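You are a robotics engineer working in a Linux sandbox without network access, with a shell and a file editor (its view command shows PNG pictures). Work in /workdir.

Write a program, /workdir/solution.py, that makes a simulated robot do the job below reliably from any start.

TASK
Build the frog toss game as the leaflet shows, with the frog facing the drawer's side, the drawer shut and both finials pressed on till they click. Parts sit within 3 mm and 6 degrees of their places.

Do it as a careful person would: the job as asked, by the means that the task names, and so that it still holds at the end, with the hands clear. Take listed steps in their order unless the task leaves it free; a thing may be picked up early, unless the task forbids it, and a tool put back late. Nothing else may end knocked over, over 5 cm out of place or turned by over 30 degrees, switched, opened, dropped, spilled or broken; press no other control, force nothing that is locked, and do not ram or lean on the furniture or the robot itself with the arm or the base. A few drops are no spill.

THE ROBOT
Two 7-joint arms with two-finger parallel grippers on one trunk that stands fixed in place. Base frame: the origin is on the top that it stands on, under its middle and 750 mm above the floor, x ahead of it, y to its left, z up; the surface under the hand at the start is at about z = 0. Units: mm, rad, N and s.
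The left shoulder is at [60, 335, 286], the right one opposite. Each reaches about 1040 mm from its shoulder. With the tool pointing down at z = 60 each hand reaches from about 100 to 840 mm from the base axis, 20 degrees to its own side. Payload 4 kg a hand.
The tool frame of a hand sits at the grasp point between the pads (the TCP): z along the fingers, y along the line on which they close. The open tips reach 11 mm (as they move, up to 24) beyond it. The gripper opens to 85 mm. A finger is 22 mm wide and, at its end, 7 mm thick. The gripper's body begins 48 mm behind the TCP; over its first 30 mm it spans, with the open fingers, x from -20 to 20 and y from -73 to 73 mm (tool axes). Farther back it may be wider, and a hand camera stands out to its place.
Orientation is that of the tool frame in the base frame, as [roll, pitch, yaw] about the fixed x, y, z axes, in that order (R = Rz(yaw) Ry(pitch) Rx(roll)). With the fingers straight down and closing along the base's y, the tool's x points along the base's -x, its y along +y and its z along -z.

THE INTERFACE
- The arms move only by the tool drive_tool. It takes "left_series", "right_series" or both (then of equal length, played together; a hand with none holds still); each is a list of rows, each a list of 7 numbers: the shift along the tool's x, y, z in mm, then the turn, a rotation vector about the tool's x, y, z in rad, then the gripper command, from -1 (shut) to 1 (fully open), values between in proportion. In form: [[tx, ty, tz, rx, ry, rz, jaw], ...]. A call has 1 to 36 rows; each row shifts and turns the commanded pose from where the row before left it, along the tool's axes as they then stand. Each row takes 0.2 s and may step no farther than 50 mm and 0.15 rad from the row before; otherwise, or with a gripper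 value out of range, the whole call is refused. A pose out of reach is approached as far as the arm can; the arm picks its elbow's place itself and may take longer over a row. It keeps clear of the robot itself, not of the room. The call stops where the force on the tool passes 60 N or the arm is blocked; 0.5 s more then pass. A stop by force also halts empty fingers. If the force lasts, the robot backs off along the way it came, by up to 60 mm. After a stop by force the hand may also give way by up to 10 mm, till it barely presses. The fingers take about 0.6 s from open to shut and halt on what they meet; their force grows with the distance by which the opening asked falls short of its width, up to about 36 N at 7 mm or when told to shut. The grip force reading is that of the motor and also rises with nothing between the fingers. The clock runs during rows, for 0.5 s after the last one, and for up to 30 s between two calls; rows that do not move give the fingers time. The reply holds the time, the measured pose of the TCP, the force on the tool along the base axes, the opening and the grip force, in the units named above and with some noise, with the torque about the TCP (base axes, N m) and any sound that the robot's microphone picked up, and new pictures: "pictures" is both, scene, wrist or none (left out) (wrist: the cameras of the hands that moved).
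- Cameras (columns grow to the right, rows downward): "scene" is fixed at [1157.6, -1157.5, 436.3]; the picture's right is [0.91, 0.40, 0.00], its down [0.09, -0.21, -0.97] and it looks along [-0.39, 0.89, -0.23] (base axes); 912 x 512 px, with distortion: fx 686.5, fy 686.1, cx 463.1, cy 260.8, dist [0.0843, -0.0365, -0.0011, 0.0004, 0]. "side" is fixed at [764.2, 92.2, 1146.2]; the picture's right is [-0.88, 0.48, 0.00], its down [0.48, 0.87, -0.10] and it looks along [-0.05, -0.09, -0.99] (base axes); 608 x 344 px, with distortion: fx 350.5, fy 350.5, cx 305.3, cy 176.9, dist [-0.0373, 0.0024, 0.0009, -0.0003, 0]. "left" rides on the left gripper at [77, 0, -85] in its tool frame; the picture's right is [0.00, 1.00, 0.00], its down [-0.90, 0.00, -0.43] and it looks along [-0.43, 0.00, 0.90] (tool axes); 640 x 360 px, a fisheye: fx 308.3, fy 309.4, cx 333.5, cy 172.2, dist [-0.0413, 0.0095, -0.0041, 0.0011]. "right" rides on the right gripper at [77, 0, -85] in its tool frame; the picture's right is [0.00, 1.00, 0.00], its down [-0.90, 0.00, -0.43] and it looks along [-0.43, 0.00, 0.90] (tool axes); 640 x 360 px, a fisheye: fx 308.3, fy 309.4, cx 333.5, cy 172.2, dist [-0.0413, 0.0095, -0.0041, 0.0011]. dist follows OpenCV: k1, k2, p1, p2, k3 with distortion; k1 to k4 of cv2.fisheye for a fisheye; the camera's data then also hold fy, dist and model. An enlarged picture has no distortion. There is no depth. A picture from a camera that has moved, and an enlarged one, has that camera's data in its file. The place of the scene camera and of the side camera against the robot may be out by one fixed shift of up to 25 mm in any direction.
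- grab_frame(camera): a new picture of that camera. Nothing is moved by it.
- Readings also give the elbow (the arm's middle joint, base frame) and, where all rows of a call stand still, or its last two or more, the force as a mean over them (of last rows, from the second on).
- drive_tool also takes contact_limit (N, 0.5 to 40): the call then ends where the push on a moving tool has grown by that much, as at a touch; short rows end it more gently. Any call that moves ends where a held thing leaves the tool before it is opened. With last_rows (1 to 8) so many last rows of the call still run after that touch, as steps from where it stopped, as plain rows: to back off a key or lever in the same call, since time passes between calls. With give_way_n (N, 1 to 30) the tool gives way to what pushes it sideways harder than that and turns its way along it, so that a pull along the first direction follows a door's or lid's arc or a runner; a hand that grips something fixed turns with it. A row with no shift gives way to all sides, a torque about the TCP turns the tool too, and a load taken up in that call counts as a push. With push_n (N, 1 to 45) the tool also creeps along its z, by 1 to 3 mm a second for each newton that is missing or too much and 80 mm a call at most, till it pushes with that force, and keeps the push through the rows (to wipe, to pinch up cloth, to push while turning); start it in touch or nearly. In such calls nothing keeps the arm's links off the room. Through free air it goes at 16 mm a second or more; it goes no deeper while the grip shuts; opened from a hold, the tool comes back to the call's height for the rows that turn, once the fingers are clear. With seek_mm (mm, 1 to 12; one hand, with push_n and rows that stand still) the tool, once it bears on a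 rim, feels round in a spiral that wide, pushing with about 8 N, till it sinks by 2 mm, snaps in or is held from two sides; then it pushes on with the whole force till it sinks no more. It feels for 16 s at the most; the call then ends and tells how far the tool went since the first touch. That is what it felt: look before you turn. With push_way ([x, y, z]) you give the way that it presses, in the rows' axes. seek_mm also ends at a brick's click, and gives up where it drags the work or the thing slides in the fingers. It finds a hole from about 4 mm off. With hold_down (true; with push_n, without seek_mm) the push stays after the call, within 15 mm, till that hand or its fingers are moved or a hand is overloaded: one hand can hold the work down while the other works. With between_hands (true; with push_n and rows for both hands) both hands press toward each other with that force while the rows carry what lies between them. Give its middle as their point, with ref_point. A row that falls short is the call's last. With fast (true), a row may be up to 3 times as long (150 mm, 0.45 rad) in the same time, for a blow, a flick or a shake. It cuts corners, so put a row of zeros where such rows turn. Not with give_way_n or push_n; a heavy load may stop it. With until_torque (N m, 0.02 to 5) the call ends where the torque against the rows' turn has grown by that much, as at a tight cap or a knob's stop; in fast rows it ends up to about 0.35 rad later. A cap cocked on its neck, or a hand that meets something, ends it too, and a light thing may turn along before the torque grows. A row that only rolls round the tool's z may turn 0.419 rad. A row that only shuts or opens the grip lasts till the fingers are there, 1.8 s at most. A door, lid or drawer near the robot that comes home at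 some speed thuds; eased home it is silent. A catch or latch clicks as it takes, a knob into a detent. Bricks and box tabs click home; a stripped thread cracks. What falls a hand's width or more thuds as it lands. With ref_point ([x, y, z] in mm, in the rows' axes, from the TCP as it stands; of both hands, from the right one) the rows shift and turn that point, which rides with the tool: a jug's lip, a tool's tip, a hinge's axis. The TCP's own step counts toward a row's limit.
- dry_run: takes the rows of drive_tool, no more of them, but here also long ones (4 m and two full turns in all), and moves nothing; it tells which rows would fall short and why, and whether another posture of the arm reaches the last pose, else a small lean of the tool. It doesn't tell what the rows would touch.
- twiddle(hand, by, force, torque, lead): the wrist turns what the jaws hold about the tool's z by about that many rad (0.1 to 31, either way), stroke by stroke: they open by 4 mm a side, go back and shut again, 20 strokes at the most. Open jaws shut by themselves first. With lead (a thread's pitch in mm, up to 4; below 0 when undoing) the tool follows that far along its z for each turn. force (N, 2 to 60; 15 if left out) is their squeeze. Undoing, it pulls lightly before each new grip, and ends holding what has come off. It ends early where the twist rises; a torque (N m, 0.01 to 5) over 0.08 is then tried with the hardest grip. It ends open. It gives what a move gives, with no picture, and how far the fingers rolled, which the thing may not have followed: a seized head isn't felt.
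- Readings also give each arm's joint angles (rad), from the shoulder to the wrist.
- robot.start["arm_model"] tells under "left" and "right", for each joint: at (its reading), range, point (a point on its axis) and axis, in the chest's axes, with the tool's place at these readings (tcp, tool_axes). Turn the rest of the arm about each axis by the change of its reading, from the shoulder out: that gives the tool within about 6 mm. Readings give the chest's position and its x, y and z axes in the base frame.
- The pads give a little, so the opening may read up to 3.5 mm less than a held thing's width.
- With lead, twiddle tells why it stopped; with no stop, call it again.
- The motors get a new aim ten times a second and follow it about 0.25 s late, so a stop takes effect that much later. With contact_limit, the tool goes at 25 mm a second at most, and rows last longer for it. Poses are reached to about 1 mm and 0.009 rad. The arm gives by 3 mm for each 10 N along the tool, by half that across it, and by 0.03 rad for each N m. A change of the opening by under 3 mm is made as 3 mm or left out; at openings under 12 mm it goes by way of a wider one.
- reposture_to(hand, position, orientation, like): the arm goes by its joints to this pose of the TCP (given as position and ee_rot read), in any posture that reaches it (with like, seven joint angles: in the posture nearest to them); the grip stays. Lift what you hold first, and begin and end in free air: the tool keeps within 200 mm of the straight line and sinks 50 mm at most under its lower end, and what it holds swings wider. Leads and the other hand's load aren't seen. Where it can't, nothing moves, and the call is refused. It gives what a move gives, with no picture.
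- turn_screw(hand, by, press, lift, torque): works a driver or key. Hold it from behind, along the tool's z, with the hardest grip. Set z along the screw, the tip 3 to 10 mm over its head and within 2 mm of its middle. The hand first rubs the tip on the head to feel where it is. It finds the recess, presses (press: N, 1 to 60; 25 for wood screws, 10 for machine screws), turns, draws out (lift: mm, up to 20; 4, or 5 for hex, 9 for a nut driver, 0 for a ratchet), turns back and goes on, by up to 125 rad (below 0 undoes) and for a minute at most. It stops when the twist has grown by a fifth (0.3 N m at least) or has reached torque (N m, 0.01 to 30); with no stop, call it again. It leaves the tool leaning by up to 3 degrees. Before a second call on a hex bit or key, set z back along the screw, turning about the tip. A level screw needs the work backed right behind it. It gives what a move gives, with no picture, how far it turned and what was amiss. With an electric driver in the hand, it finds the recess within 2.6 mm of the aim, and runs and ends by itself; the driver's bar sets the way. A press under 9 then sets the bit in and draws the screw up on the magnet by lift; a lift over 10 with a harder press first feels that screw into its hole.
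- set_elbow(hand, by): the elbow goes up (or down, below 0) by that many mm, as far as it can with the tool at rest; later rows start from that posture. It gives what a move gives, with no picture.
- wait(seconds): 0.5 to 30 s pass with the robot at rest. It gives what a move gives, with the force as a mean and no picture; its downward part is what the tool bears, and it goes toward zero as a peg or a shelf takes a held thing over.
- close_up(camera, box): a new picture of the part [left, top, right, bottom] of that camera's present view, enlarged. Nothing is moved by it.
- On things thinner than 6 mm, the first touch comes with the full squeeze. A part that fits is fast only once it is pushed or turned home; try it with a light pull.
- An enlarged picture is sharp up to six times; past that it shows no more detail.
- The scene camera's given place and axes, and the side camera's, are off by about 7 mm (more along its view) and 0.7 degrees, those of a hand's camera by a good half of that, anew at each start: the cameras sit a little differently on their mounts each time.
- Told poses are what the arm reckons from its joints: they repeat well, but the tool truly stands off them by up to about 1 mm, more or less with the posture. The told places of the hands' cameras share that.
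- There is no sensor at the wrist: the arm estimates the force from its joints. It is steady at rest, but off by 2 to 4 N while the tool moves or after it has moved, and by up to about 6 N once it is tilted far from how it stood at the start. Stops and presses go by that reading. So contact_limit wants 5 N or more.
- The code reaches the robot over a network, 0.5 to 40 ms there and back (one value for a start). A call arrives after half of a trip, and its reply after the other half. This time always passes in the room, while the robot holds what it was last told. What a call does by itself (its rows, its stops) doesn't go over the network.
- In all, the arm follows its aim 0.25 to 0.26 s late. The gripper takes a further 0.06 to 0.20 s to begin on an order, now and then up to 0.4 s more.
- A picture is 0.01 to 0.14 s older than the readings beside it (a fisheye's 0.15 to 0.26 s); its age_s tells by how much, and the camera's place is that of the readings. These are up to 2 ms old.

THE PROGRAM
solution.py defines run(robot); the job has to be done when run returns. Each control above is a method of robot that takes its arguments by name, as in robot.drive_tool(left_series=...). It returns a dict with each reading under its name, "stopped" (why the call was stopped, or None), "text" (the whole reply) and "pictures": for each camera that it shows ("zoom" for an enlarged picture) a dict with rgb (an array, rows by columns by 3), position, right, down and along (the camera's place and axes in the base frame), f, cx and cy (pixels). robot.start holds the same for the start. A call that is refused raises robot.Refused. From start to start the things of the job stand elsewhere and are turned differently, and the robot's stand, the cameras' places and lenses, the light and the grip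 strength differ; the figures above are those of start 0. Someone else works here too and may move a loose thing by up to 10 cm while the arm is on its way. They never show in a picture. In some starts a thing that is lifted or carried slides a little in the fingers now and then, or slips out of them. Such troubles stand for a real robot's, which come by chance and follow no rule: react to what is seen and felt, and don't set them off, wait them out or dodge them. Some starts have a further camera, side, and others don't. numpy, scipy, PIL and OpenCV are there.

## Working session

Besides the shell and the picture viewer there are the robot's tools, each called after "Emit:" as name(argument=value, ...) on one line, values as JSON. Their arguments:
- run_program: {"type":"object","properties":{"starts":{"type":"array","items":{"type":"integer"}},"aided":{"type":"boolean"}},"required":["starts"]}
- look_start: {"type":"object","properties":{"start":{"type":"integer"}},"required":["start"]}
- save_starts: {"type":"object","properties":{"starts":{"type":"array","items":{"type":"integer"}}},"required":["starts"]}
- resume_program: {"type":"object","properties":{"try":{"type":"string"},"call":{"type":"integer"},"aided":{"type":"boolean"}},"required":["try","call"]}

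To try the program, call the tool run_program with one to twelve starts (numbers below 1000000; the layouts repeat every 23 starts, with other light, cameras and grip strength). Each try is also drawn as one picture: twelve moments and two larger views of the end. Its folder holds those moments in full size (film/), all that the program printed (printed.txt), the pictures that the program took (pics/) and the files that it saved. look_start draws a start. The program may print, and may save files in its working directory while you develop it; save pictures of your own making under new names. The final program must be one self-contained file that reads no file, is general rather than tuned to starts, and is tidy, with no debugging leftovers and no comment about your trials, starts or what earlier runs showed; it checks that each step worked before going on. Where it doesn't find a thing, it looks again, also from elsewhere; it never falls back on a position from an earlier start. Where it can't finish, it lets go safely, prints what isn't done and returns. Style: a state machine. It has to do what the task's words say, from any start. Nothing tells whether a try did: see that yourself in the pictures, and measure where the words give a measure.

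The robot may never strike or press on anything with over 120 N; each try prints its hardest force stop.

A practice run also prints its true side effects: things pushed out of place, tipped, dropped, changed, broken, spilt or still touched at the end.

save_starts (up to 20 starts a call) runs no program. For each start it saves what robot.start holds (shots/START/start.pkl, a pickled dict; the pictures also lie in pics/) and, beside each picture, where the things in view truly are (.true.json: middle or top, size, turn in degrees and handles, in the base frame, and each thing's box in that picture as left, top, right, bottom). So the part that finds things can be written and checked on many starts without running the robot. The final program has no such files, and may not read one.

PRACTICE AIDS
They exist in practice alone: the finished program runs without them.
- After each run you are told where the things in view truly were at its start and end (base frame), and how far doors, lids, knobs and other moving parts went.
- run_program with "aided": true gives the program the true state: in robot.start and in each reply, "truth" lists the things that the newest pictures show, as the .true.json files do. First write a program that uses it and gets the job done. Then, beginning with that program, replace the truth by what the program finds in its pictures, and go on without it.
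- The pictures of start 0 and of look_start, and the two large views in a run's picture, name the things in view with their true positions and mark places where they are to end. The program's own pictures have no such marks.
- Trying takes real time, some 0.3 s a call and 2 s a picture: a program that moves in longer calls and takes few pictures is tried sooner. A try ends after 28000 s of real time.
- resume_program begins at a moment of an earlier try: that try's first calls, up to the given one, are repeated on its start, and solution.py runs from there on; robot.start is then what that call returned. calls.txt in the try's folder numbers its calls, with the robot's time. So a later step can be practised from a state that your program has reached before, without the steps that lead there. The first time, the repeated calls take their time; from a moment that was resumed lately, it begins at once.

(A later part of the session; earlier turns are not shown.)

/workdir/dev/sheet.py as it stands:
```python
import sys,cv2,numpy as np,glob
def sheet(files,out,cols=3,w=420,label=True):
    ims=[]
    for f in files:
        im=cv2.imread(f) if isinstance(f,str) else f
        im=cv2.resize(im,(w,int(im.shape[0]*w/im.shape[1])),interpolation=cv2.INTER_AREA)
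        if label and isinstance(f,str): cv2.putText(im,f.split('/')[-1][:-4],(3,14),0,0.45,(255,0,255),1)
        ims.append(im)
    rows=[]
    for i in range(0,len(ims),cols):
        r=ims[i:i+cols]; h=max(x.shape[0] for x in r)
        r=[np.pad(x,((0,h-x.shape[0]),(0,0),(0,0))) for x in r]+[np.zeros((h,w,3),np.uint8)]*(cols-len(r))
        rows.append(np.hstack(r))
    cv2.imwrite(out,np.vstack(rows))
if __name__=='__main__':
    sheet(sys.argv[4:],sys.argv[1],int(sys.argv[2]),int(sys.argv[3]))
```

View /workdir/view/a.png

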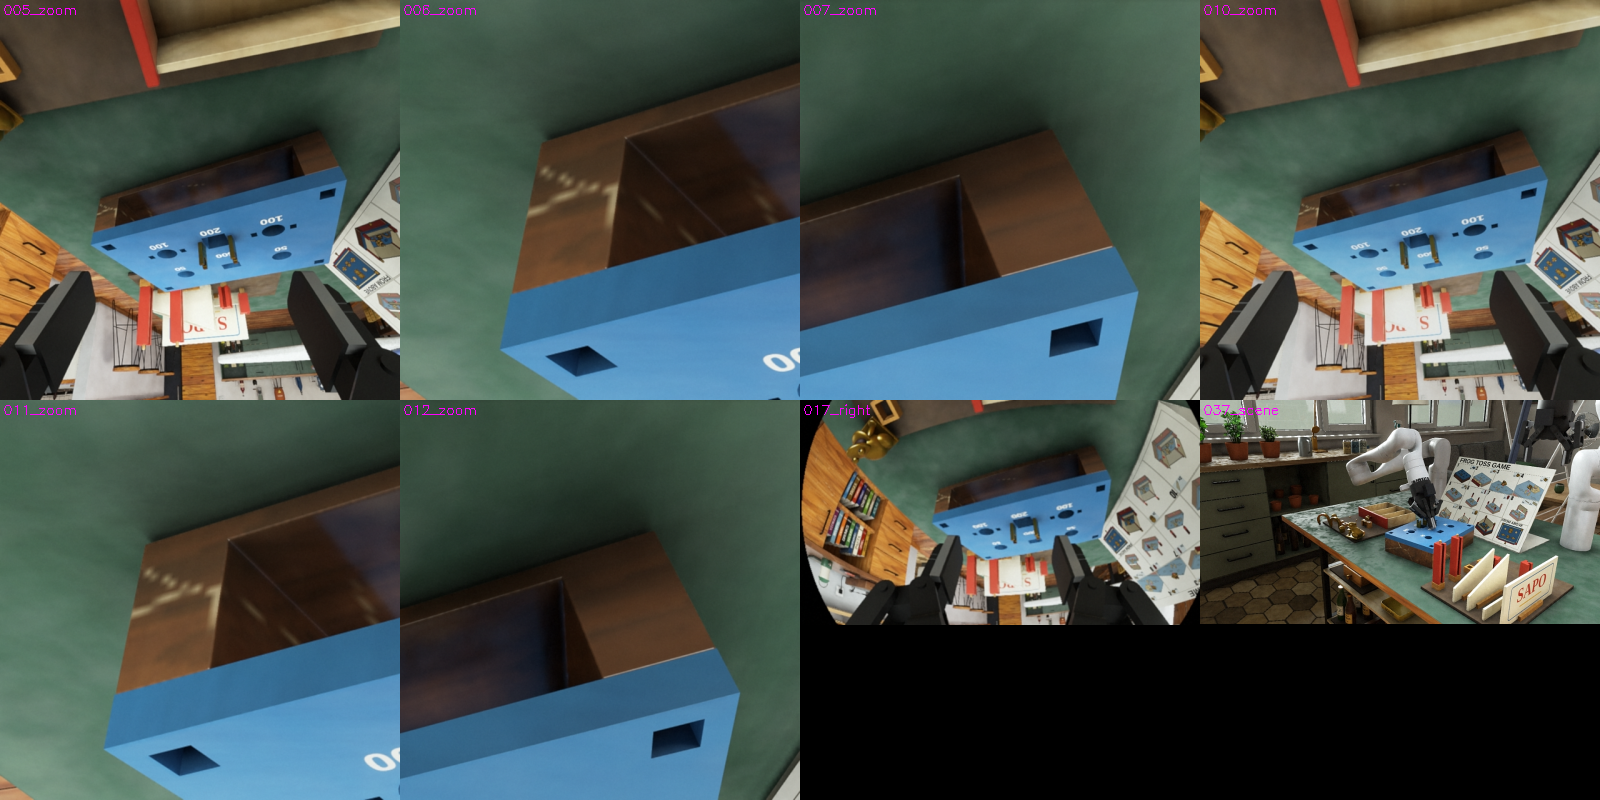

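```bash
cd /workdir && wc -l src/*.py dev/*.py && cat src/00_head.py src/10_geometry.py
```

```text
   11 src/00_head.py
  211 src/10_geometry.py
  125 src/20_shapes.py
  211 src/30_vision.py
   77 dev/dv.py
   36 dev/f2.py
   41 dev/f3.py
    8 dev/f4.py
    9 dev/f4b.py
   23 dev/f_cab.py
   17 dev/g1.py
   12 dev/g2.py
   11 dev/io_.py
   60 dev/lib0.py
   15 dev/m1.py
   73 dev/pm.py
   25 dev/rect.py
   16 dev/sheet.py
   28 dev/t1.py
 1009 total
"""Builds the frog toss game with two arms and their hand cameras."""

import itertools

import cv2
import numpy as np
from scipy import ndimage
from scipy.spatial import ConvexHull
from scipy.spatial.transform import Rotation

GREEN, BROWN, BRASS, WOOD, RED, WHITE, BLUE, DARK, UNKNOWN = range(9)


# --------------------------------------------------------------------------------------
# Geometry: poses are 4 x 4 matrices, shapes are unions of convex solids
# --------------------------------------------------------------------------------------

EX, EY, EZ = np.eye(3)


def unit(v):
    v = np.asarray(v, float)
    return v / (np.linalg.norm(v, axis=-1, keepdims=True) + 1e-12)


def pose(R=None, p=(0, 0, 0)):
    T = np.eye(4)
    if R is not None:
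        T[:3, :3] = R
    T[:3, 3] = p
    return T


def shift(x=0.0, y=0.0, z=0.0):
    return pose(None, (x, y, z))


def rotation(vector):
    return cv2.Rodrigues(np.asarray(vector, float))[0]


def turn(axis, degrees):
    return pose(rotation(unit(axis) * np.radians(degrees)))


def rotvec(R):
    return Rotation.from_matrix(R[:3, :3]).as_rotvec()


def inv(T):
    return pose(T[:3, :3].T, -T[:3, :3].T @ T[:3, 3])


def apply(T, points):
    return np.asarray(points, float) @ T[:3, :3].T + T[:3, 3]


def moved(T, vector):
    """The pose T, shifted along the base's axes."""
    return pose(T[:3, :3], T[:3, 3] + vector)


def heading(T):
    return np.degrees(np.arctan2(T[1, 0], T[0, 0]))


def angle(a, b):
    return np.degrees(np.arccos(np.clip(unit(a) @ unit(b), -1, 1)))


def apart(A, B):
    """Distance in mm and angle in degrees between two poses."""
    return np.linalg.norm(A[:3, 3] - B[:3, 3]), np.degrees(np.linalg.norm(rotvec(A[:3, :3].T @ B[:3, :3])))


def between(A, B, share):
    R = A[:3, :3] @ rotation(rotvec(A[:3, :3].T @ B[:3, :3]) * share)
    return pose(R, A[:3, 3] + (B[:3, 3] - A[:3, 3]) * share)


def aligning(a, b):
    """The smallest rotation that takes direction a to direction b."""
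    axis = np.cross(unit(a), unit(b))
    if np.linalg.norm(axis) < 1e-6:
        axis = np.cross(a, EX if abs(unit(a)[0]) < 0.9 else EY)
    return turn(axis, angle(a, b))


class Solid:
    """The convex hull of some points, painted in one colour."""

    def __init__(self, points, colour, smooth=False):
        self.points, self.colour = np.asarray(points, float), colour
        hull = ConvexHull(self.points)
        alike = np.abs(hull.equations[:, None] - hull.equations[None]).max(-1) < 1e-5
        first, face = np.unique(alike.argmax(1), return_inverse=True)
        self.normals, self.offsets = hull.equations[first, :3], -hull.equations[first, 3]
        edges = [(*np.delete(corners, k), face[i], face[j])
                 for i, corners in enumerate(hull.simplices)
                 for k, j in enumerate(hull.neighbors[i]) if i < j and face[i] != face[j]]
        self.edges = np.array(edges)
        bend = (self.normals[self.edges[:, 2]] * self.normals[self.edges[:, 3]]).sum(1)
        self.sharp = bend < (0.55 if smooth else 0.85)
        self.low, self.high = self.points.min(0), self.points.max(0)
        self.middle = (self.low + self.high) / 2
        self.radius = np.linalg.norm(self.points - self.middle, axis=1).max()


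def corners(x, y, z):
    """Corners of a box; a single number stands for the range from minus to plus that number."""
    spans = [(-s, s) if np.isscalar(s) else s for s in (x, y, z)]
    return np.array(list(itertools.product(*spans)), float)


def box(x, y, z, colour, at=np.eye(4)):
    return Solid(apply(at, corners(x, y, z)), colour)


def peg(x, y, bottom, top, chamfer, colour, at=np.eye(4)):
    """A box that tapers at its lower end."""
    inset, rise = chamfer
    tip = corners(x - inset, y - inset, (bottom, bottom))[::2]
    return Solid(apply(at, np.vstack([corners(x, y, (bottom + rise, top)), tip])), colour)


def lathe(profile, colour, at=np.eye(4), sides=24):
    """A solid of revolution about z; the profile lists (radius, height)."""
    a = np.arange(sides) * 2 * np.pi / sides
    rings = [np.c_[r * np.cos(a), r * np.sin(a), np.full(sides, z)] for r, z in profile]
    return Solid(apply(at, np.vstack(rings)), colour, smooth=True)


def ellipsoid(radii, colour, at=np.eye(4), count=70):
    k = np.arange(count) + 0.5
    z, a = 1 - 2 * k / count, k * np.pi * (3 - 5 ** 0.5)
    sphere = np.c_[np.sqrt(1 - z * z) * np.cos(a), np.sqrt(1 - z * z) * np.sin(a), z]
    return Solid(apply(at, sphere * radii * (1 + 2 / count)), colour, smooth=True)


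class Shape:
    """A union of solids, with points along its edges for matching it to pictures."""

    def __init__(self, solids, spacing=1.2):
        self.solids = solids
        self.vertices = np.vstack([s.points for s in solids])
        self.low, self.high = self.vertices.min(0), self.vertices.max(0)
        self.middle = (self.low + self.high) / 2
        self.radius = np.linalg.norm(self.vertices - self.middle, axis=1).max()
        self.middles = np.array([s.middle for s in solids])
        self.radii = np.array([s.radius for s in solids])
        starts = np.cumsum([0] + [len(s.points) for s in solids])
        ends = np.vstack([s.edges[:, :2] + k for s, k in zip(solids, starts)])
        faces = np.vstack([s.normals[s.edges[:, 2:]] for s in solids])
        sharp = np.concatenate([s.sharp for s in solids])
        length = np.linalg.norm(self.vertices[ends[:, 1]] - self.vertices[ends[:, 0]], axis=1)
        count = np.maximum(np.rint(length / spacing), np.where(sharp & (length > 5), 3, 1)).astype(int)
        edge = np.repeat(np.arange(len(ends)), count)
        self.share = np.concatenate([(np.arange(n) + 0.5) / n for n in count])[:, None]
        self.ends, self.faces, self.sharp = ends[edge], faces[edge], sharp[edge]
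        a, b = self.vertices[self.ends[:, 0]], self.vertices[self.ends[:, 1]]
        self.marks, self.tangents = a + (b - a) * self.share, unit(b - a)

    def clearance(self, points, reach=25.0):
        """Distance of points from the shape (a lower bound, negative inside), up to reach."""
        result = np.full(len(points), float(reach))
        low, high = points.min(0) - reach, points.max(0) + reach
        for s in self.solids:
            if (s.low > high).any() or (s.high < low).any():
                continue
            near = np.flatnonzero(((points > s.low - reach) & (points < s.high + reach)).all(1))
            if len(near):
                result[near] = np.minimum(result[near], (points[near] @ s.normals.T - s.offsets).max(1))
        return result

    def grid(self, spacing, margin=0.0):
        axes = [np.linspace(a - margin, b + margin, max(2, int((b - a + 2 * margin) / spacing) + 1))
                for a, b in zip(self.low, self.high)]
        return np.stack(np.meshgrid(*axes, indexing="ij"), -1).reshape(-1, 3)


class Body:
    """A shape at a pose."""

    def __init__(self, shape, T, name=""):
        self.shape, self.T, self.name = shape, T, name

    @property
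    def middle(self):
        return apply(self.T, self.shape.middle)

    @property
    def vertices(self):
        return apply(self.T, self.shape.vertices)


def cast(origin, rays, bodies):
    """First hits of unit rays: distance, body number (-1 for none), colour and surface normal."""
    count = len(rays)
    distance, which = np.full(count, 1e5), np.full(count, -1)
    colour, normal = np.full(count, UNKNOWN), np.zeros((count, 3))
    for number, body in enumerate(bodies):
        shape, R = body.shape, body.T[:3, :3]
        to = body.middle - origin
        index = np.flatnonzero(to @ to - np.maximum(rays @ to, 0) ** 2 < shape.radius ** 2)
        if not len(index):
            continue
        start, local = (origin - body.T[:3, 3]) @ R, rays[index] @ R
        to = shape.middles - start
        passes = (to * to).sum(1)[:, None] - np.maximum(to @ local.T, 0) ** 2 < shape.radii[:, None] ** 2
        for k in np.flatnonzero(passes.any(1)):
            solid, near = shape.solids[k], np.flatnonzero(passes[k])
            slope = local[near] @ solid.normals.T
            slope[slope == 0] = 1e-12
            t = (solid.offsets - solid.normals @ start) / slope
            entering = np.where(slope < 0, t, -np.inf)
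            face = entering.argmax(1)
            enter = entering[np.arange(len(near)), face]
            hit = (enter > 0) & (enter < np.where(slope > 0, t, np.inf).min(1)) & (enter < distance[index[near]])
            rays_hit = index[near[hit]]
            distance[rays_hit], which[rays_hit], colour[rays_hit] = enter[hit], number, solid.colour
            normal[rays_hit] = solid.normals[face[hit]] @ R.T
    return distance, which, colour, normal
```

```bash
cd /workdir && cat src/20_shapes.py src/30_vision.py
```

```text
# --------------------------------------------------------------------------------------
# The kit. In the cabinet's frame the drawer's side is -y; a part's z points up when it is built in.
# --------------------------------------------------------------------------------------

DECK = 66.0           # height of the cabinet's top
TRAY = 8.0            # thickness of the two trays
SIDES = (-1, 1)


def span(side, a, b):
    return sorted((side * a, side * b))


def mouth(x, y, half_x, half_y, z):
    """The dark patch that a square hole makes in a top face."""
    return box(half_x, half_y, (z - 0.3, z + 0.02), DARK, shift(x, y))


def cabinet_shape():
    solids = [box(130, 95, (50, DECK), BLUE), box(130, 95, (0, 6), WOOD), box(130, (85, 95), (0, 50), WOOD),
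              mouth(0, 36, 12.4, 8.4, DECK), mouth(0, -40, 13.4, 14.4, DECK)]
    for s in SIDES:
        solids += [box(span(s, 101, 130), 95, (0, 50), WOOD), box(span(s, 15, 20), (-48, -32), (DECK, 83), BRASS)]
        solids += [lathe([(12.5, DECK - 0.3), (12.5, DECK + 0.02)], DARK, shift(s * x, y), 20)
                   for x, y in ((64, -36), (68, 36))]
        for t in SIDES:
            solids += [mouth(116 * s, 81 * t, 6.4, 6.4, DECK), mouth(64 * s + 21 * t, -36, 3.4, 4.4, DECK),
                       box(span(s, 15, 20), span(t, 3, 8), (83, 94), BRASS, shift(0, -40))]
    return Shape(solids, 2.0)


def drawer_shape():
    """Origin: at the bottom of the front panel's inner face."""
    back = np.vstack([corners(100, (146, 148), (0, 40)), corners(97, (152, 152), (1.5, 38))[[0, 1, 4, 5]]])
    knob = shift(0, -8, 22) @ turn(EX, 90)
    solids = [box(105, (-8, 0), (0, 44), RED), box(100, (0, 148), (0, 4), WOOD), Solid(back, WOOD),
              lathe([(4.5, 0), (4.5, 13)], BRASS, knob, 12),
              lathe([(8.5, 12), (9.7, 13.5), (9.7, 21.5), (8, 23)], BRASS, knob, 16)]
    for s in SIDES:
        solids += [box(span(s, 95.3, 100), (0, 146), (0, 40), WOOD), box(span(s, 31.2, 35), (0, 146), (0, 35), WOOD)]
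    return Shape(solids, 2.5)


def frog_shape():
    """Origin: at the middle of the plate's underside; the frog faces -y."""
    solids = [box(23, 26, (0, 3), BRASS), peg(12, 8, -10, 0, (1.5, 2.5), BRASS)]
    for radii, y, z, pitch, colour in (((17.8, 22.6, 14.8), 3.1, 18.3, -25, BRASS), ((16.8, 17.3, 4.6), -14.5, 24.4, 8, BRASS),
                                       ((16.7, 17.5, 5.8), -11.1, 37.2, -38, BRASS), ((11.2, 8.7, 7), -14, 30.5, 0, DARK)):
        solids.append(ellipsoid(radii, colour, shift(0, y, z) @ turn(EX, pitch), 90))
    for radii, x, y, z in (((6.9, 13, 9), 16.1, 9.6, 10), ((3.8, 4.2, 9), 14.1, -14, 12.2),
                           ((5.6, 7, 1.9), 15, -18, 4.4), ((4.5, 4.5, 4.5), 10.2, -8, 43.1)):
        solids += [ellipsoid(radii, BRASS, shift(s * x, y, z), 40) for s in SIDES]
    return Shape(solids, 1.5)


def wheel_shape():
    """Origin: at the middle of the axle, which runs along x."""
    axle = lathe([(1.5, -26), (2.5, -25), (2.5, 25), (1.5, 26)], WHITE, turn(EY, 90), 12)
    return Shape([axle, box(13.5, 16, 1.3, BRASS), box(13.5, 1.3, 16, BRASS)], 1.0)


def bridge_shape():
    """Origin: midway between the soles of its legs."""
    solids = []
    for k in range(8):
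        ring = [(r * np.cos(a), 12 + r * np.sin(a)) for r in (18.4, 25.5) for a in (k * np.pi / 8, (k + 1) * np.pi / 8)]
        solids.append(Solid([(x, y, z) for x, z in ring for y in (-6, 6)], BRASS))
    for s in SIDES:
        solids += [box(span(s, 18.4, 25.5), 6, (0, 12), BRASS), peg(3, 4, -9, 0, (0.8, 1.5), BRASS, shift(21 * s))]
    return Shape(solids, 1.0)


def post_shape(height, pin):
    """Origin: at the middle of its shoulder; its grooves open toward +x and +y."""
    z = (0, height)
    solids = [box((-11, 5), (-11, 5), z, RED), box(11, (-11, -3.5), z, RED), box((-11, -3.5), 11, z, RED),
              box((3.5, 11), (3.5, 11), z, RED), peg(6, 6, -15, 0, (1.4, 2.5), WOOD)]
    if pin:
        solids.append(lathe([(3, height), (3, height + 7), (2, height + 8)], WOOD, sides=14))
    return Shape(solids, 1.2)


def board_shape(length, height, other_height):
    """Origin: at the middle of its lower edge; its height at the -x end comes first."""
    half = length / 2
    outline = ((-half, 3), (half, 3), (-half, height), (half, other_height))
    points = [(x, y, z) for x, z in outline for y in (-3, 3)]
    return Shape([Solid(np.vstack([points, corners(half - 1.5, 1.5, (0, 0))[::2]]), WHITE)], 2.0)


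def finial_shape():
    """Origin: at the mouth of its bore."""
    return Shape([lathe([(10.6, 0), (10.6, 8), (9.6, 9)], BRASS), lathe([(3.2, -0.02), (3.2, 0.3)], DARK, sides=12),
                  lathe([(10.4, 8), (12, 13), (11.1, 18), (7.5, 22), (3.5, 24)], BRASS)], 1.0)


def brass_tray_shape():
    """Origin: on the table under the paddle wheel's cradle."""
    solids = [box((-160, 100), (-115, 205), (0, TRAY), BROWN), box(17.8, 14.5, (TRAY, 20.5), WOOD, shift(50, -65))]
    solids += [lathe([(2.6, TRAY), (2.6, 14), (1.6, 15)], WOOD, shift(x), 10) for x in (-80, -135)]
    for x in (-14, -56, -94, -136):
        solids += [box(8.9, 9.9, (TRAY, 20), WOOD, shift(x, -65)), mouth(x, -65, 3.8, 4.8, 20)]
    for s in SIDES:
        solids.append(box(span(s, 14.8, 24.5), 9.4, (TRAY, 27.8), WOOD))
        solids += [box(span(s, 14.8, 24.5), span(t, 3.2, 9.4), (27, 31.5), WOOD) for t in SIDES]
    return Shape(solids, 2.0)


def wood_tray_shape():
    """Origin: on the table under the third of the posts' sockets."""
    solids = [box((-225, 95), (-35, 220), (0, TRAY), BROWN)]
    for x in (-125, -65, 0, 65):
        solids += [box(11.9, 11.9, (TRAY, 25), WOOD, shift(x)), mouth(x, 0, 6.8, 6.8, 25)]
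    for k, x in enumerate((10, 10, -25, -25)):
        solids += [box(50, span(s, 3.5, 10.4), (TRAY, 19), WOOD, shift(x, 69 + 42 * k)) for s in SIDES]
    return Shape(solids, 2.0)


SHAPES = {"cabinet": cabinet_shape(), "drawer": drawer_shape(), "frog": frog_shape(), "wheel": wheel_shape(),
          "bridge": bridge_shape(), "tall post": post_shape(110, True), "short post": post_shape(45, False),
          "back board": board_shape(221, 106, 106), "front rail": board_shape(221, 30, 30),
          "side fence": board_shape(151, 100, 40), "finial": finial_shape(),
          "brass tray": brass_tray_shape(), "wood tray": wood_tray_shape()}


# --------------------------------------------------------------------------------------
# Pictures, and the matching of shapes to their edges
# --------------------------------------------------------------------------------------

class Lens:
    """The projection of a camera or of an enlarged picture."""

    def __init__(self, picture):
        self.f = np.array([picture["f"], picture.get("fy", picture["f"])])
        self.centre = np.array([picture["cx"], picture["cy"]])
        self.model, self.k = picture.get("model"), picture.get("dist")
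        self.size = np.array(picture["rgb"].shape[1::-1])

    def project(self, points):
        x, z, k = points[..., :2], points[..., 2:], self.k
        if self.model == "fisheye":
            r = np.linalg.norm(x, axis=-1, keepdims=True) + 1e-9
            t = np.arctan2(r, z)
            x = x / r * t * (1 + k[0] * t ** 2 + k[1] * t ** 4 + k[2] * t ** 6 + k[3] * t ** 8)
            return np.where(t < 1.3, x * self.f + self.centre, -1e4)
        x = x / np.maximum(z, 1e-6)
        if self.model:
            r2 = np.minimum((x * x).sum(-1, keepdims=True), 1.2)
            p = np.array([k[3], k[2]])
            x = x * (1 + k[0] * r2 + k[1] * r2 ** 2 + k[4] * r2 ** 3 + 2 * (x @ p)[..., None]) + r2 * p
        return np.where(z > 1, np.clip(x * self.f + self.centre, -1e4, 1e4), -1e4)

    def inside(self, pixels, margin=2):
        return ((pixels >= margin) & (pixels <= self.size - 1 - margin)).all(-1)


def told_pose(picture):
    axes = np.array([picture["right"], picture["down"], picture["along"]], float).T
    return pose(Rotation.from_matrix(axes).as_matrix(), picture["position"])


class Joint:
    """A pose that a fit may adjust: along and about its own axes, within the given spreads."""

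    def __init__(self, T, spread_mm, spread_degrees):
        self.T, self.rest = T.copy(), T.copy()
        self.spread = np.r_[np.broadcast_to(spread_mm, 3), np.radians(np.broadcast_to(spread_degrees, 3))]

    @property
    def offset(self):
        change = inv(self.rest) @ self.T
        return np.r_[change[:3, 3], rotvec(change)]

    def adjust(self, step):
        self.T = self.T @ pose(rotation(step[3:]), step[:3])


def chain_pose(chain):
    """Multiplies a chain of joints and fixed poses; also gives each joint's own pose in the base frame."""
    T, joints = np.eye(4), []
    for link in chain:
        T = T @ (link.T if isinstance(link, Joint) else link)
        if isinstance(link, Joint):
            joints.append((link, T))
    return T, joints


class View:
    """A picture, the chain of poses that leads to its camera, and the robot's own parts in it."""

    def __init__(self, picture, chain, robot_parts=()):
        self.lens, self.rgb, self.chain = Lens(picture), picture["rgb"], chain
        self.robot_parts = list(robot_parts)
        self.smooth = cv2.GaussianBlur(self.rgb, (0, 0), 0.8)

    @property
    def T(self):
        return chain_pose(self.chain)[0]

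    def project(self, points):
        return self.lens.project(apply(inv(self.T), points))

    def sample(self, pixels, image=None):
        image = self.smooth if image is None else image
        grid = pixels.reshape(len(pixels), -1, 2).astype(np.float32)
        values = cv2.remap(image, grid, None, cv2.INTER_LINEAR, borderMode=cv2.BORDER_REPLICATE)
        return values.reshape(pixels.shape[:-1] + image.shape[2:]).astype(np.float32)


class Edges:
    """The edges of a body that one view should show, and where the picture has edges near them."""

    STEPS = 41

    def __init__(self, view, body, chain, others, reach, most=260, outline_only=False):
        self.view, self.chain, self.count = view, chain, 0
        camera, shape, T = view.T, body.shape, chain_pose(chain)[0]
        eye = apply(inv(T), camera[:3, 3])
        facing = (shape.faces * (eye - shape.marks)[:, None]).sum(-1) > 0
        index = np.flatnonzero(np.where(shape.sharp, facing.any(1), facing[:, 0] != facing[:, 1]))
        index = index[view.lens.inside(view.project(apply(T, shape.marks[index])), 4)]
        index = index[np.linspace(0, len(index) - 1, min(len(index), 3 * most)).astype(int)]
        if not len(index):
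            return
        to = apply(T, shape.marks[index]) - camera[:3, 3]
        depth, ray = np.linalg.norm(to, axis=1), unit(to)
        along = shape.tangents[index] @ T[:3, :3].T
        across = np.cross(along, ray)
        upright = np.linalg.norm(across, axis=1) > 0.25
        across = unit(across)
        pixel = depth / view.lens.f[0]
        aside = np.maximum(0.45, 1.2 * pixel)[:, None] * across
        scene = [Body(shape, T)] + [b for b in others if b is not body] + view.robot_parts
        hits = cast(camera[:3, 3], unit(np.vstack([to, to - aside, to + aside])), scene)
        distance, which, colour, normal = (h.reshape(3, len(index), *h.shape[1:]) for h in hits)
        own = which[1:] == 0
        outline = own[0] != own[1]
        crease = own.all(0) & (((normal[1] * normal[2]).sum(1) < 0.6) | (colour[1] != colour[2])
                               | (np.abs(distance[1] - distance[2]) > 6 + 8 * pixel))
        covered = (~own & (distance[1:] < depth - 1)).any(0)
        wanted = outline | (crease & ((colour[1] != colour[2]) | (not outline_only)))
        keep = np.flatnonzero(upright & wanted & ~covered & (distance[0] > depth - 0.6))
        keep = keep[np.linspace(0, len(keep) - 1, min(len(keep), most)).astype(int)]
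        if len(keep) < 4:
            return
        self.count, self.index, self.marks = len(keep), index[keep], shape.marks[index[keep]]
        self.depth, self.pixel, self.colours = depth[keep], pixel[keep], colour[1:, keep]
        self.own, self.across = own[:, keep], across[keep] @ camera[:3, :3]
        self.search(to[keep] @ camera[:3, :3], along[keep] @ camera[:3, :3], reach)

    def search(self, points, along, reach):
        """Finds the three best edges on a line across each point."""
        step = np.maximum(2 * reach / (self.STEPS - 1), 0.6 * self.pixel)
        t = (np.arange(self.STEPS) - self.STEPS // 2) * step[:, None]
        line = points[:, None] + t[..., None] * self.across[:, None]
        strip = np.maximum(self.pixel, step / 2)[:, None, None] * along[:, None]
        pixels = [self.view.lens.project(line + k * strip) for k in (-1.2, 0, 1.2)]
        rgb = sum(self.view.sample(p) for p in pixels) / 3
        change = rgb[:, 2:] - rgb[:, :-2]
        tint = change - change.mean(-1, keepdims=True)
        strength = np.sqrt((change ** 2).mean(-1) + 3 * (tint ** 2).mean(-1))
        strength *= self.view.lens.inside(pixels[1])[:, 1:-1]
        a, b, c = strength[:, :-2], strength[:, 1:-1], strength[:, 2:]
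        place = t[:, 2:-2] + step[:, None] * np.clip((a - c) / (2 * (a - 2 * b + c) - 1e-9), -0.5, 0.5)
        contrast = b / (25 + rgb[:, 2:-2].mean(-1))
        worth = np.where((b > a) & (b >= c), contrast ** 2 / (contrast ** 2 + 0.06 ** 2), 0) * self.plausible(rgb)
        worth *= np.sqrt(contrast / (contrast.max(1, keepdims=True) + 1e-9))
        worth *= np.abs(place) < reach + 2 * step[:, None]
        best = np.argsort(-worth, axis=1)[:, :3]
        self.places, self.worth = np.take_along_axis(place, best, 1), np.take_along_axis(worth, best, 1)

    def plausible(self, rgb):
        return 1.0

    def measure(self, tolerance):
        """For each point: its place in the base frame, how far it is off its edge, and a weight."""
        camera = self.view.T
        points = apply(chain_pose(self.chain)[0], self.marks)
        local = apply(inv(camera), points)
        now = (local * self.across).sum(1) * self.depth / np.linalg.norm(local, axis=1)
        off = now[:, None] - self.places
        pull = self.worth * np.exp(-0.5 * (off / np.maximum(tolerance, 0.8 * self.pixel)[:, None]) ** 2)
        total = pull.sum(1)
        return points, self.across @ camera[:3, :3].T, (pull * off).sum(1) / (total + 1e-9), total / (total + 0.15)


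def normal_equations(edge_sets, joints, tolerance):
    """Rows and right-hand side of the least-squares step for the joints."""
    column = {id(j): 6 * k for k, j in enumerate(joints)}
    rows, offs = [], []
    for edges in edge_sets:
        points, across, off, weight = edges.measure(tolerance)
        J = np.zeros((edges.count, 6 * len(joints)))
        for sign, chain in ((1, edges.chain), (-1, edges.view.chain)):
            for joint, T in chain_pose(chain)[1]:
                if id(joint) in column:
                    k = column[id(joint)]
                    J[:, k:k + 3] += sign * across @ T[:3, :3]
                    J[:, k + 3:k + 6] += sign * np.cross(points - T[:3, 3], across) @ T[:3, :3]
        noise = np.hypot(0.5 * tolerance + 0.1, 0.7 * edges.pixel) * np.sqrt(1 + edges.count / 60)
        scale = np.sqrt(weight) / noise
        rows.append(J * scale[:, None])
        offs.append(off * scale)
    rows.append(np.diag(np.concatenate([1 / j.spread for j in joints])))
    offs.append(np.concatenate([j.offset / j.spread for j in joints]))
    return np.vstack(rows), np.concatenate(offs)


def fit(views, targets, joints, others=(), reaches=(4.0, 2.0, 1.0), **options):
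    """Adjusts the joints till the targets' edges lie on those in the pictures.

    Each target is a body and the chain that gives its pose. Returns, for each target, the share of
    its expected edges that were found.
    """
    edge_sets = []
    for reach in reaches:
        scene = [b for b, _ in targets] + [b for b in others if all(b is not t for t, _ in targets)]
        for body, chain in targets:
            body.T = chain_pose(chain)[0]
        edge_sets = [Edges(view, body, chain, scene, reach, **options) for view in views for body, chain in targets]
        edge_sets = [e for e in edge_sets if e.count]
        for tolerance in np.array([0.7, 0.5, 0.35, 0.25, 0.25]) * reach:
            if joints:
                J, off = normal_equations(edge_sets, joints, tolerance)
                step = np.linalg.solve(J.T @ J, -J.T @ off)
                for k, joint in enumerate(joints):
                    joint.adjust(step[6 * k:6 * k + 6])
    shares = []
    for body, chain in targets:
        body.T = chain_pose(chain)[0]
        found = [e.measure(0.4)[3] for e in edge_sets if e.chain is chain]
        shares.append(float(np.concatenate(found).mean()) / 0.87 if found else 0.0)
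    fit.last = edge_sets
    return shares
```

```bash
cd /workdir && cat dev/lib0.py dev/t1.py dev/dv.py
```

```text
import numpy as np, cv2, time
from scipy.spatial.transform import Rotation as Rot
np.set_printoptions(precision=2,suppress=True,linewidth=160)
def unit(v):
    v=np.asarray(v,float); return v/np.linalg.norm(v)
def rz(a): return Rot.from_euler('z',a).as_matrix()
def rv(v): return Rot.from_rotvec(v).as_matrix()
DOWN=np.diag([-1.,1,-1])
def down(yaw=0): return rz(yaw)@DOWN
class Hand:
    def __init__(s,robot,side):
        s.robot=robot; s.side=side; s.take(robot.start); s.jaw=1.0
    def take(s,r):
        s.r=r
        s.p=np.array(r[s.side+'_position'],float); s.R=Rot.from_euler('xyz',r[s.side+'_ee_rot']).as_matrix()
        s.f=np.array(r[s.side+'_ft_force']); s.w=r[s.side+'_gripper_width']; s.q=np.array(r[s.side+'_joint angles'])
    def rows(s,p,R,step=40,turn=0.14,jaw=None,p0=None,R0=None):
        p0=s.p if p0 is None else p0; R0=s.R if R0 is None else R0
        if jaw is not None: s.jaw=jaw
        w=Rot.from_matrix(R0.T@R).as_rotvec(); d=np.asarray(p,float)-p0
        n=max(1,int(np.ceil(max(np.linalg.norm(d)/step,np.linalg.norm(w)/turn))))
        return [list(((R0@rv(w*i/n)).T@d)/n)+list(w/n)+[s.jaw] for i in range(n)]
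    def drive(s,rows,**k):
        r=s.robot.drive_tool(**{s.side+'_series':[[float(x) for x in q] for q in rows]},**k); s.take(r); return r
    def go(s,p,R=None,step=40,jaw=None,**k):
        R=s.R if R is None else R
        rows=s.rows(p,R,step,jaw=jaw)
        while rows:
            r=s.drive(rows[:36],**k); rows=rows[36:]
        print(s.side,'go',np.array(p),'->',s.p,'rot err',np.degrees(Rot.from_matrix(s.R.T@R).magnitude()).round(2),'q',s.q,r['stopped'])
        return r
def project(c,P):
    P=np.atleast_2d(P)-c['position']
    X=np.stack([P@c['right'],P@c['down'],P@c['along']],-1)
    m=c.get('model'); fy=c.get('fy',c['f'])
    if m=='fisheye':
        r=np.hypot(X[:,0],X[:,1])+1e-9; t=np.arctan2(r,X[:,2]); k=c['dist']
        d=t*(1+k[0]*t**2+k[1]*t**4+k[2]*t**6+k[3]*t**8)/r
        x,y=X[:,0]*d,X[:,1]*d
    else:
        x,y=X[:,0]/X[:,2],X[:,1]/X[:,2]
        if m=='radial':
            k=c['dist']; r2=x*x+y*y; g=1+k[0]*r2+k[1]*r2**2+k[4]*r2**3
            x,y=x*g+2*k[2]*x*y+k[3]*(r2+2*x*x),y*g+k[2]*(r2+2*y*y)+2*k[3]*x*y
    return np.stack([c['cx']+c['f']*x,c['cy']+fy*y],-1)
CAM_P=np.array([77.,0,-85]); CAM_A=np.array([-0.4275,0,0.904])
def zoom(robot,h,P,size):
    """close-up of a cube of this size round P"""
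    c=dict(robot.start['pictures'][h.side]); a=h.R@CAM_A; r=h.R[:,1]
    c.update(position=h.p+h.R@CAM_P,along=a,right=r,down=np.cross(a,r))
    uv=project(c,P)[0]; k=size/2*c['f']/np.linalg.norm(P-c['position'])
    box=[max(0,uv[0]-k),max(0,uv[1]-k),min(640,uv[0]+k),min(360,uv[1]+k)]
    return robot.close_up(camera=h.side,box=[int(b) for b in box])['pictures']['zoom']
def view(P,yaw,dist,tilt=0,off=-8):
    """tool pose whose camera sees P at this distance; off = angle from the camera axis toward the fingers"""
    R=rz(np.radians(yaw))@rv([0,-np.radians(tilt),0])@DOWN
    t=np.radians(25.3+off); d=R@np.array([-np.sin(t),0,np.cos(t)])
    return np.asarray(P,float)-dist*d-R@CAM_P,R
def look(robot,h,P,yaw,dist,tilt=0,off=-8):
    p,R=view(P,yaw,dist,tilt,off); h.go(p,R); h.take(robot.wait(seconds=1.0))
def run(robot):
    L=Hand(robot,'left'); R=Hand(robot,'right'); A=np.array
    # start 2: cabinet 461,22 yaw 10, opening toward -y
    C=A([461,22,0.]); Rc=rz(np.radians(10))
    def cab(x,y,z=0): return C+Rc@np.array([x,y,z])
    L.go([380,330,330])
    look(robot,R,cab(0,-95,28),-270,260,35,-5)
    zoom(robot,R,cab(0,-95,28),330); zoom(robot,R,cab(105,-95,28),100); zoom(robot,R,cab(-105,-95,28),100)
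    look(robot,R,cab(0,-95,28),-250,300,25,-5)
    zoom(robot,R,cab(0,-95,28),330); zoom(robot,R,cab(105,-95,28),100); zoom(robot,R,cab(-105,-95,28),100)
    R.go([450,-200,250],down(np.radians(-170)))
    # fingers in the frog's hole (y 27.6..44.4) and the wheel's hole (y -54.4..-25.6)
    jaw=lambda w:w/42.5-1
    R.go(cab(0,0,150),down(np.radians(-170)),jaw=jaw(57))
    R.take(robot.wait(seconds=1)); robot.grab_frame(camera='right')
    R.go(cab(0,0,100)); print(R.w)
    r=R.go(cab(0,0,78),contact_limit=8); print(r['text'])
    r=R.drive([[0,0,0,0,0,0,-1]]*4); R.jaw=-1; print(R.w,R.r['right_gripper_force'])
    R.take(robot.wait(seconds=1)); print(R.f)
    for z in (81,84,87,90,94,98):
        R.go(cab(0,0,z)); R.take(robot.wait(seconds=1)); print(z,R.p,R.f,R.r['right_torque'],R.w)
        if R.f[2]<-30: break
    robot.grab_frame(camera='scene')
    R.go(cab(60,0,z),down(np.radians(-130)),step=15)
    R.take(robot.wait(seconds=1));print(R.f,R.r['right_torque'],R.w)
    R.go(cab(60,0,78),contact_limit=10)
    R.drive([[0,0,0,0,0,0,jaw(57)]]*4); R.jaw=jaw(57)
    R.go(R.p+[0,0,100])
import sys,glob,json,os,time,pickle,re
sys.path.insert(0,'/workdir/dev')
import numpy as np, cv2
np.set_printoptions(precision=2,suppress=True,linewidth=170)
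for _f in sorted(glob.glob('/workdir/src/*.py')):
    exec(compile(open(_f).read(),_f,'exec'),globals())
from sheet import sheet
def load(f):
    f=f.replace('.png','').replace('.json','')
    c=json.load(open(f+'.json'))
    for k in ('position','right','down','along','dist'):
        if k in c: c[k]=np.array(c[k],float)
    c['rgb']=cv2.imread(f+'.png')[...,::-1].copy(); c['name']=f
    return c
def last(): return sorted(glob.glob('/workdir/runs/*'))[-1]
def run_dir(n): return glob.glob(f'/workdir/runs/{n:03d}_*')[0]
def draw(view,bodies,others=(),scale=1,col=(255,0,255),crop=None,size=None):
    im=view.rgb[...,::-1].copy(); o=np.zeros(2); 
    if crop is not None:
        uv=view.project(np.vstack([b.vertices for b in bodies])); lo=uv.min(0); hi=uv.max(0); c=(lo+hi)/2; r=(hi-lo).max()/2*crop
        o=c-r; scale=size/(2*r)
        im=cv2.warpAffine(im,np.array([[scale,0,-o[0]*scale],[0,scale,-o[1]*scale]]),(size,size))
    elif scale!=1: im=cv2.warpAffine(im,np.array([[scale,0,0],[0,scale,0.]]),(int(im.shape[1]*scale),int(im.shape[0]*scale)))
    for b in bodies:
        e=Edges(view,b,[b.T],list(bodies)+list(others),1.0,most=900)
        if not e.count: continue
        for p in (view.project(apply(b.T,e.marks))-o)*scale: cv2.circle(im,(int(round(p[0]*4)),int(round(p[1]*4))),4,col,-1,cv2.LINE_AA,2)
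    return im
def hand_views(run,nums,mount,wobble=(0.5,0.08)):
    """views of zoom pictures of one hand; pictures from the same place share a wobble joint"""
    vs=[];js=[];prev=None
    for n in nums:
        fs=glob.glob(f'{run_dir(run)}/pics/{n:03d}_*.png')
        if not fs: continue
        c=load(fs[0]); T=told_pose(c)
        if prev is None or apart(prev,T)[0]>5: js.append(Joint(np.eye(4),*wobble))
        prev=T; v=View(c,[T,js[-1],mount]); v.name=n; vs.append(v)
    return vs,js
def fit_dims(views,targets,joints,dims,free,others=(),reaches=(3,2,1,1),prior=2.0,**opt):
    """targets: (builder(dims)->Shape, chain)"""
    d0=dict(dims)
    for reach in reaches:
      for tol in (0.6*reach,0.3*reach):
        bodies=[Body(b(dims),chain_pose(ch)[0]) for b,ch in targets]
        es=[];owner=[]
        for v in views:
            for k,(b,ch) in enumerate(targets):
                e=Edges(v,bodies[k],ch,bodies+list(others),reach,**opt)
                if e.count: es.append(e); owner.append(k)
        dV=[[(b({**dims,f:dims[f]+0.01}).vertices-bodies[k].shape.vertices)/0.01 for f in free] for k,(b,ch) in enumerate(targets)]
        tot=np.zeros(len(free))
        dM=[]
        for e,k in zip(es,owner):
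            s=bodies[k].shape; en=s.ends[e.index]; sh=s.share[e.index]
            dM.append(np.array([d[en[:,0]]*(1-sh)+d[en[:,1]]*sh for d in dV[k]]).reshape(len(free),e.count,3))
        for it in range(3):
            J,off=normal_equations(es,joints,tol)
            D=[]
            for e,m in zip(es,dM):
                pts,ac,o,w=e.measure(tol); R=chain_pose(e.chain)[0][:3,:3]
                sc=np.sqrt(w)/(np.hypot(0.5*tol+0.1,0.7*e.pixel)*np.sqrt(1+e.count/60))
                D.append(((m@R.T)*ac).sum(-1).T*sc[:,None])
            D=np.vstack(D+[np.zeros((6*len(joints),len(free)))])
            A=np.block([[J,D],[np.zeros((len(free),J.shape[1])),np.eye(len(free))/prior]])
            r=np.r_[off,[(dims[f]-d0[f])/prior for f in free]]
            H=A.T@A; st=np.linalg.solve(H,-A.T@r)
            for k,j in enumerate(joints): j.adjust(st[6*k:6*k+6])
            sd=st[6*len(joints):]
            for f,x in zip(free,sd): dims[f]+=x
            for e,m in zip(es,dM): e.marks=e.marks+np.tensordot(sd,m,1)
    sig=np.sqrt(np.diag(np.linalg.inv(H)))[6*len(joints):]
    print(' '.join(f'{f}={dims[f]:.2f}({s:.2f})' for f,s in zip(free,sig)))
    w=np.concatenate([e.measure(0.3)[3] for e in es]); o=np.concatenate([e.measure(0.3)[2] for e in es])
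    print('found',w.mean().round(2),'rms',np.sqrt((w*o*o).sum()/w.sum()).round(3))
    return [Body(b(dims),chain_pose(ch)[0]) for b,ch in targets]
def show(T): return f'{T[:3,3]} rot {np.degrees(rotvec(T))} head {heading(T):.2f} tilt {angle(T[:3,2],EZ):.2f}'
def off(j): o=j.offset; return np.r_[o[:3],np.degrees(o[3:])]
```

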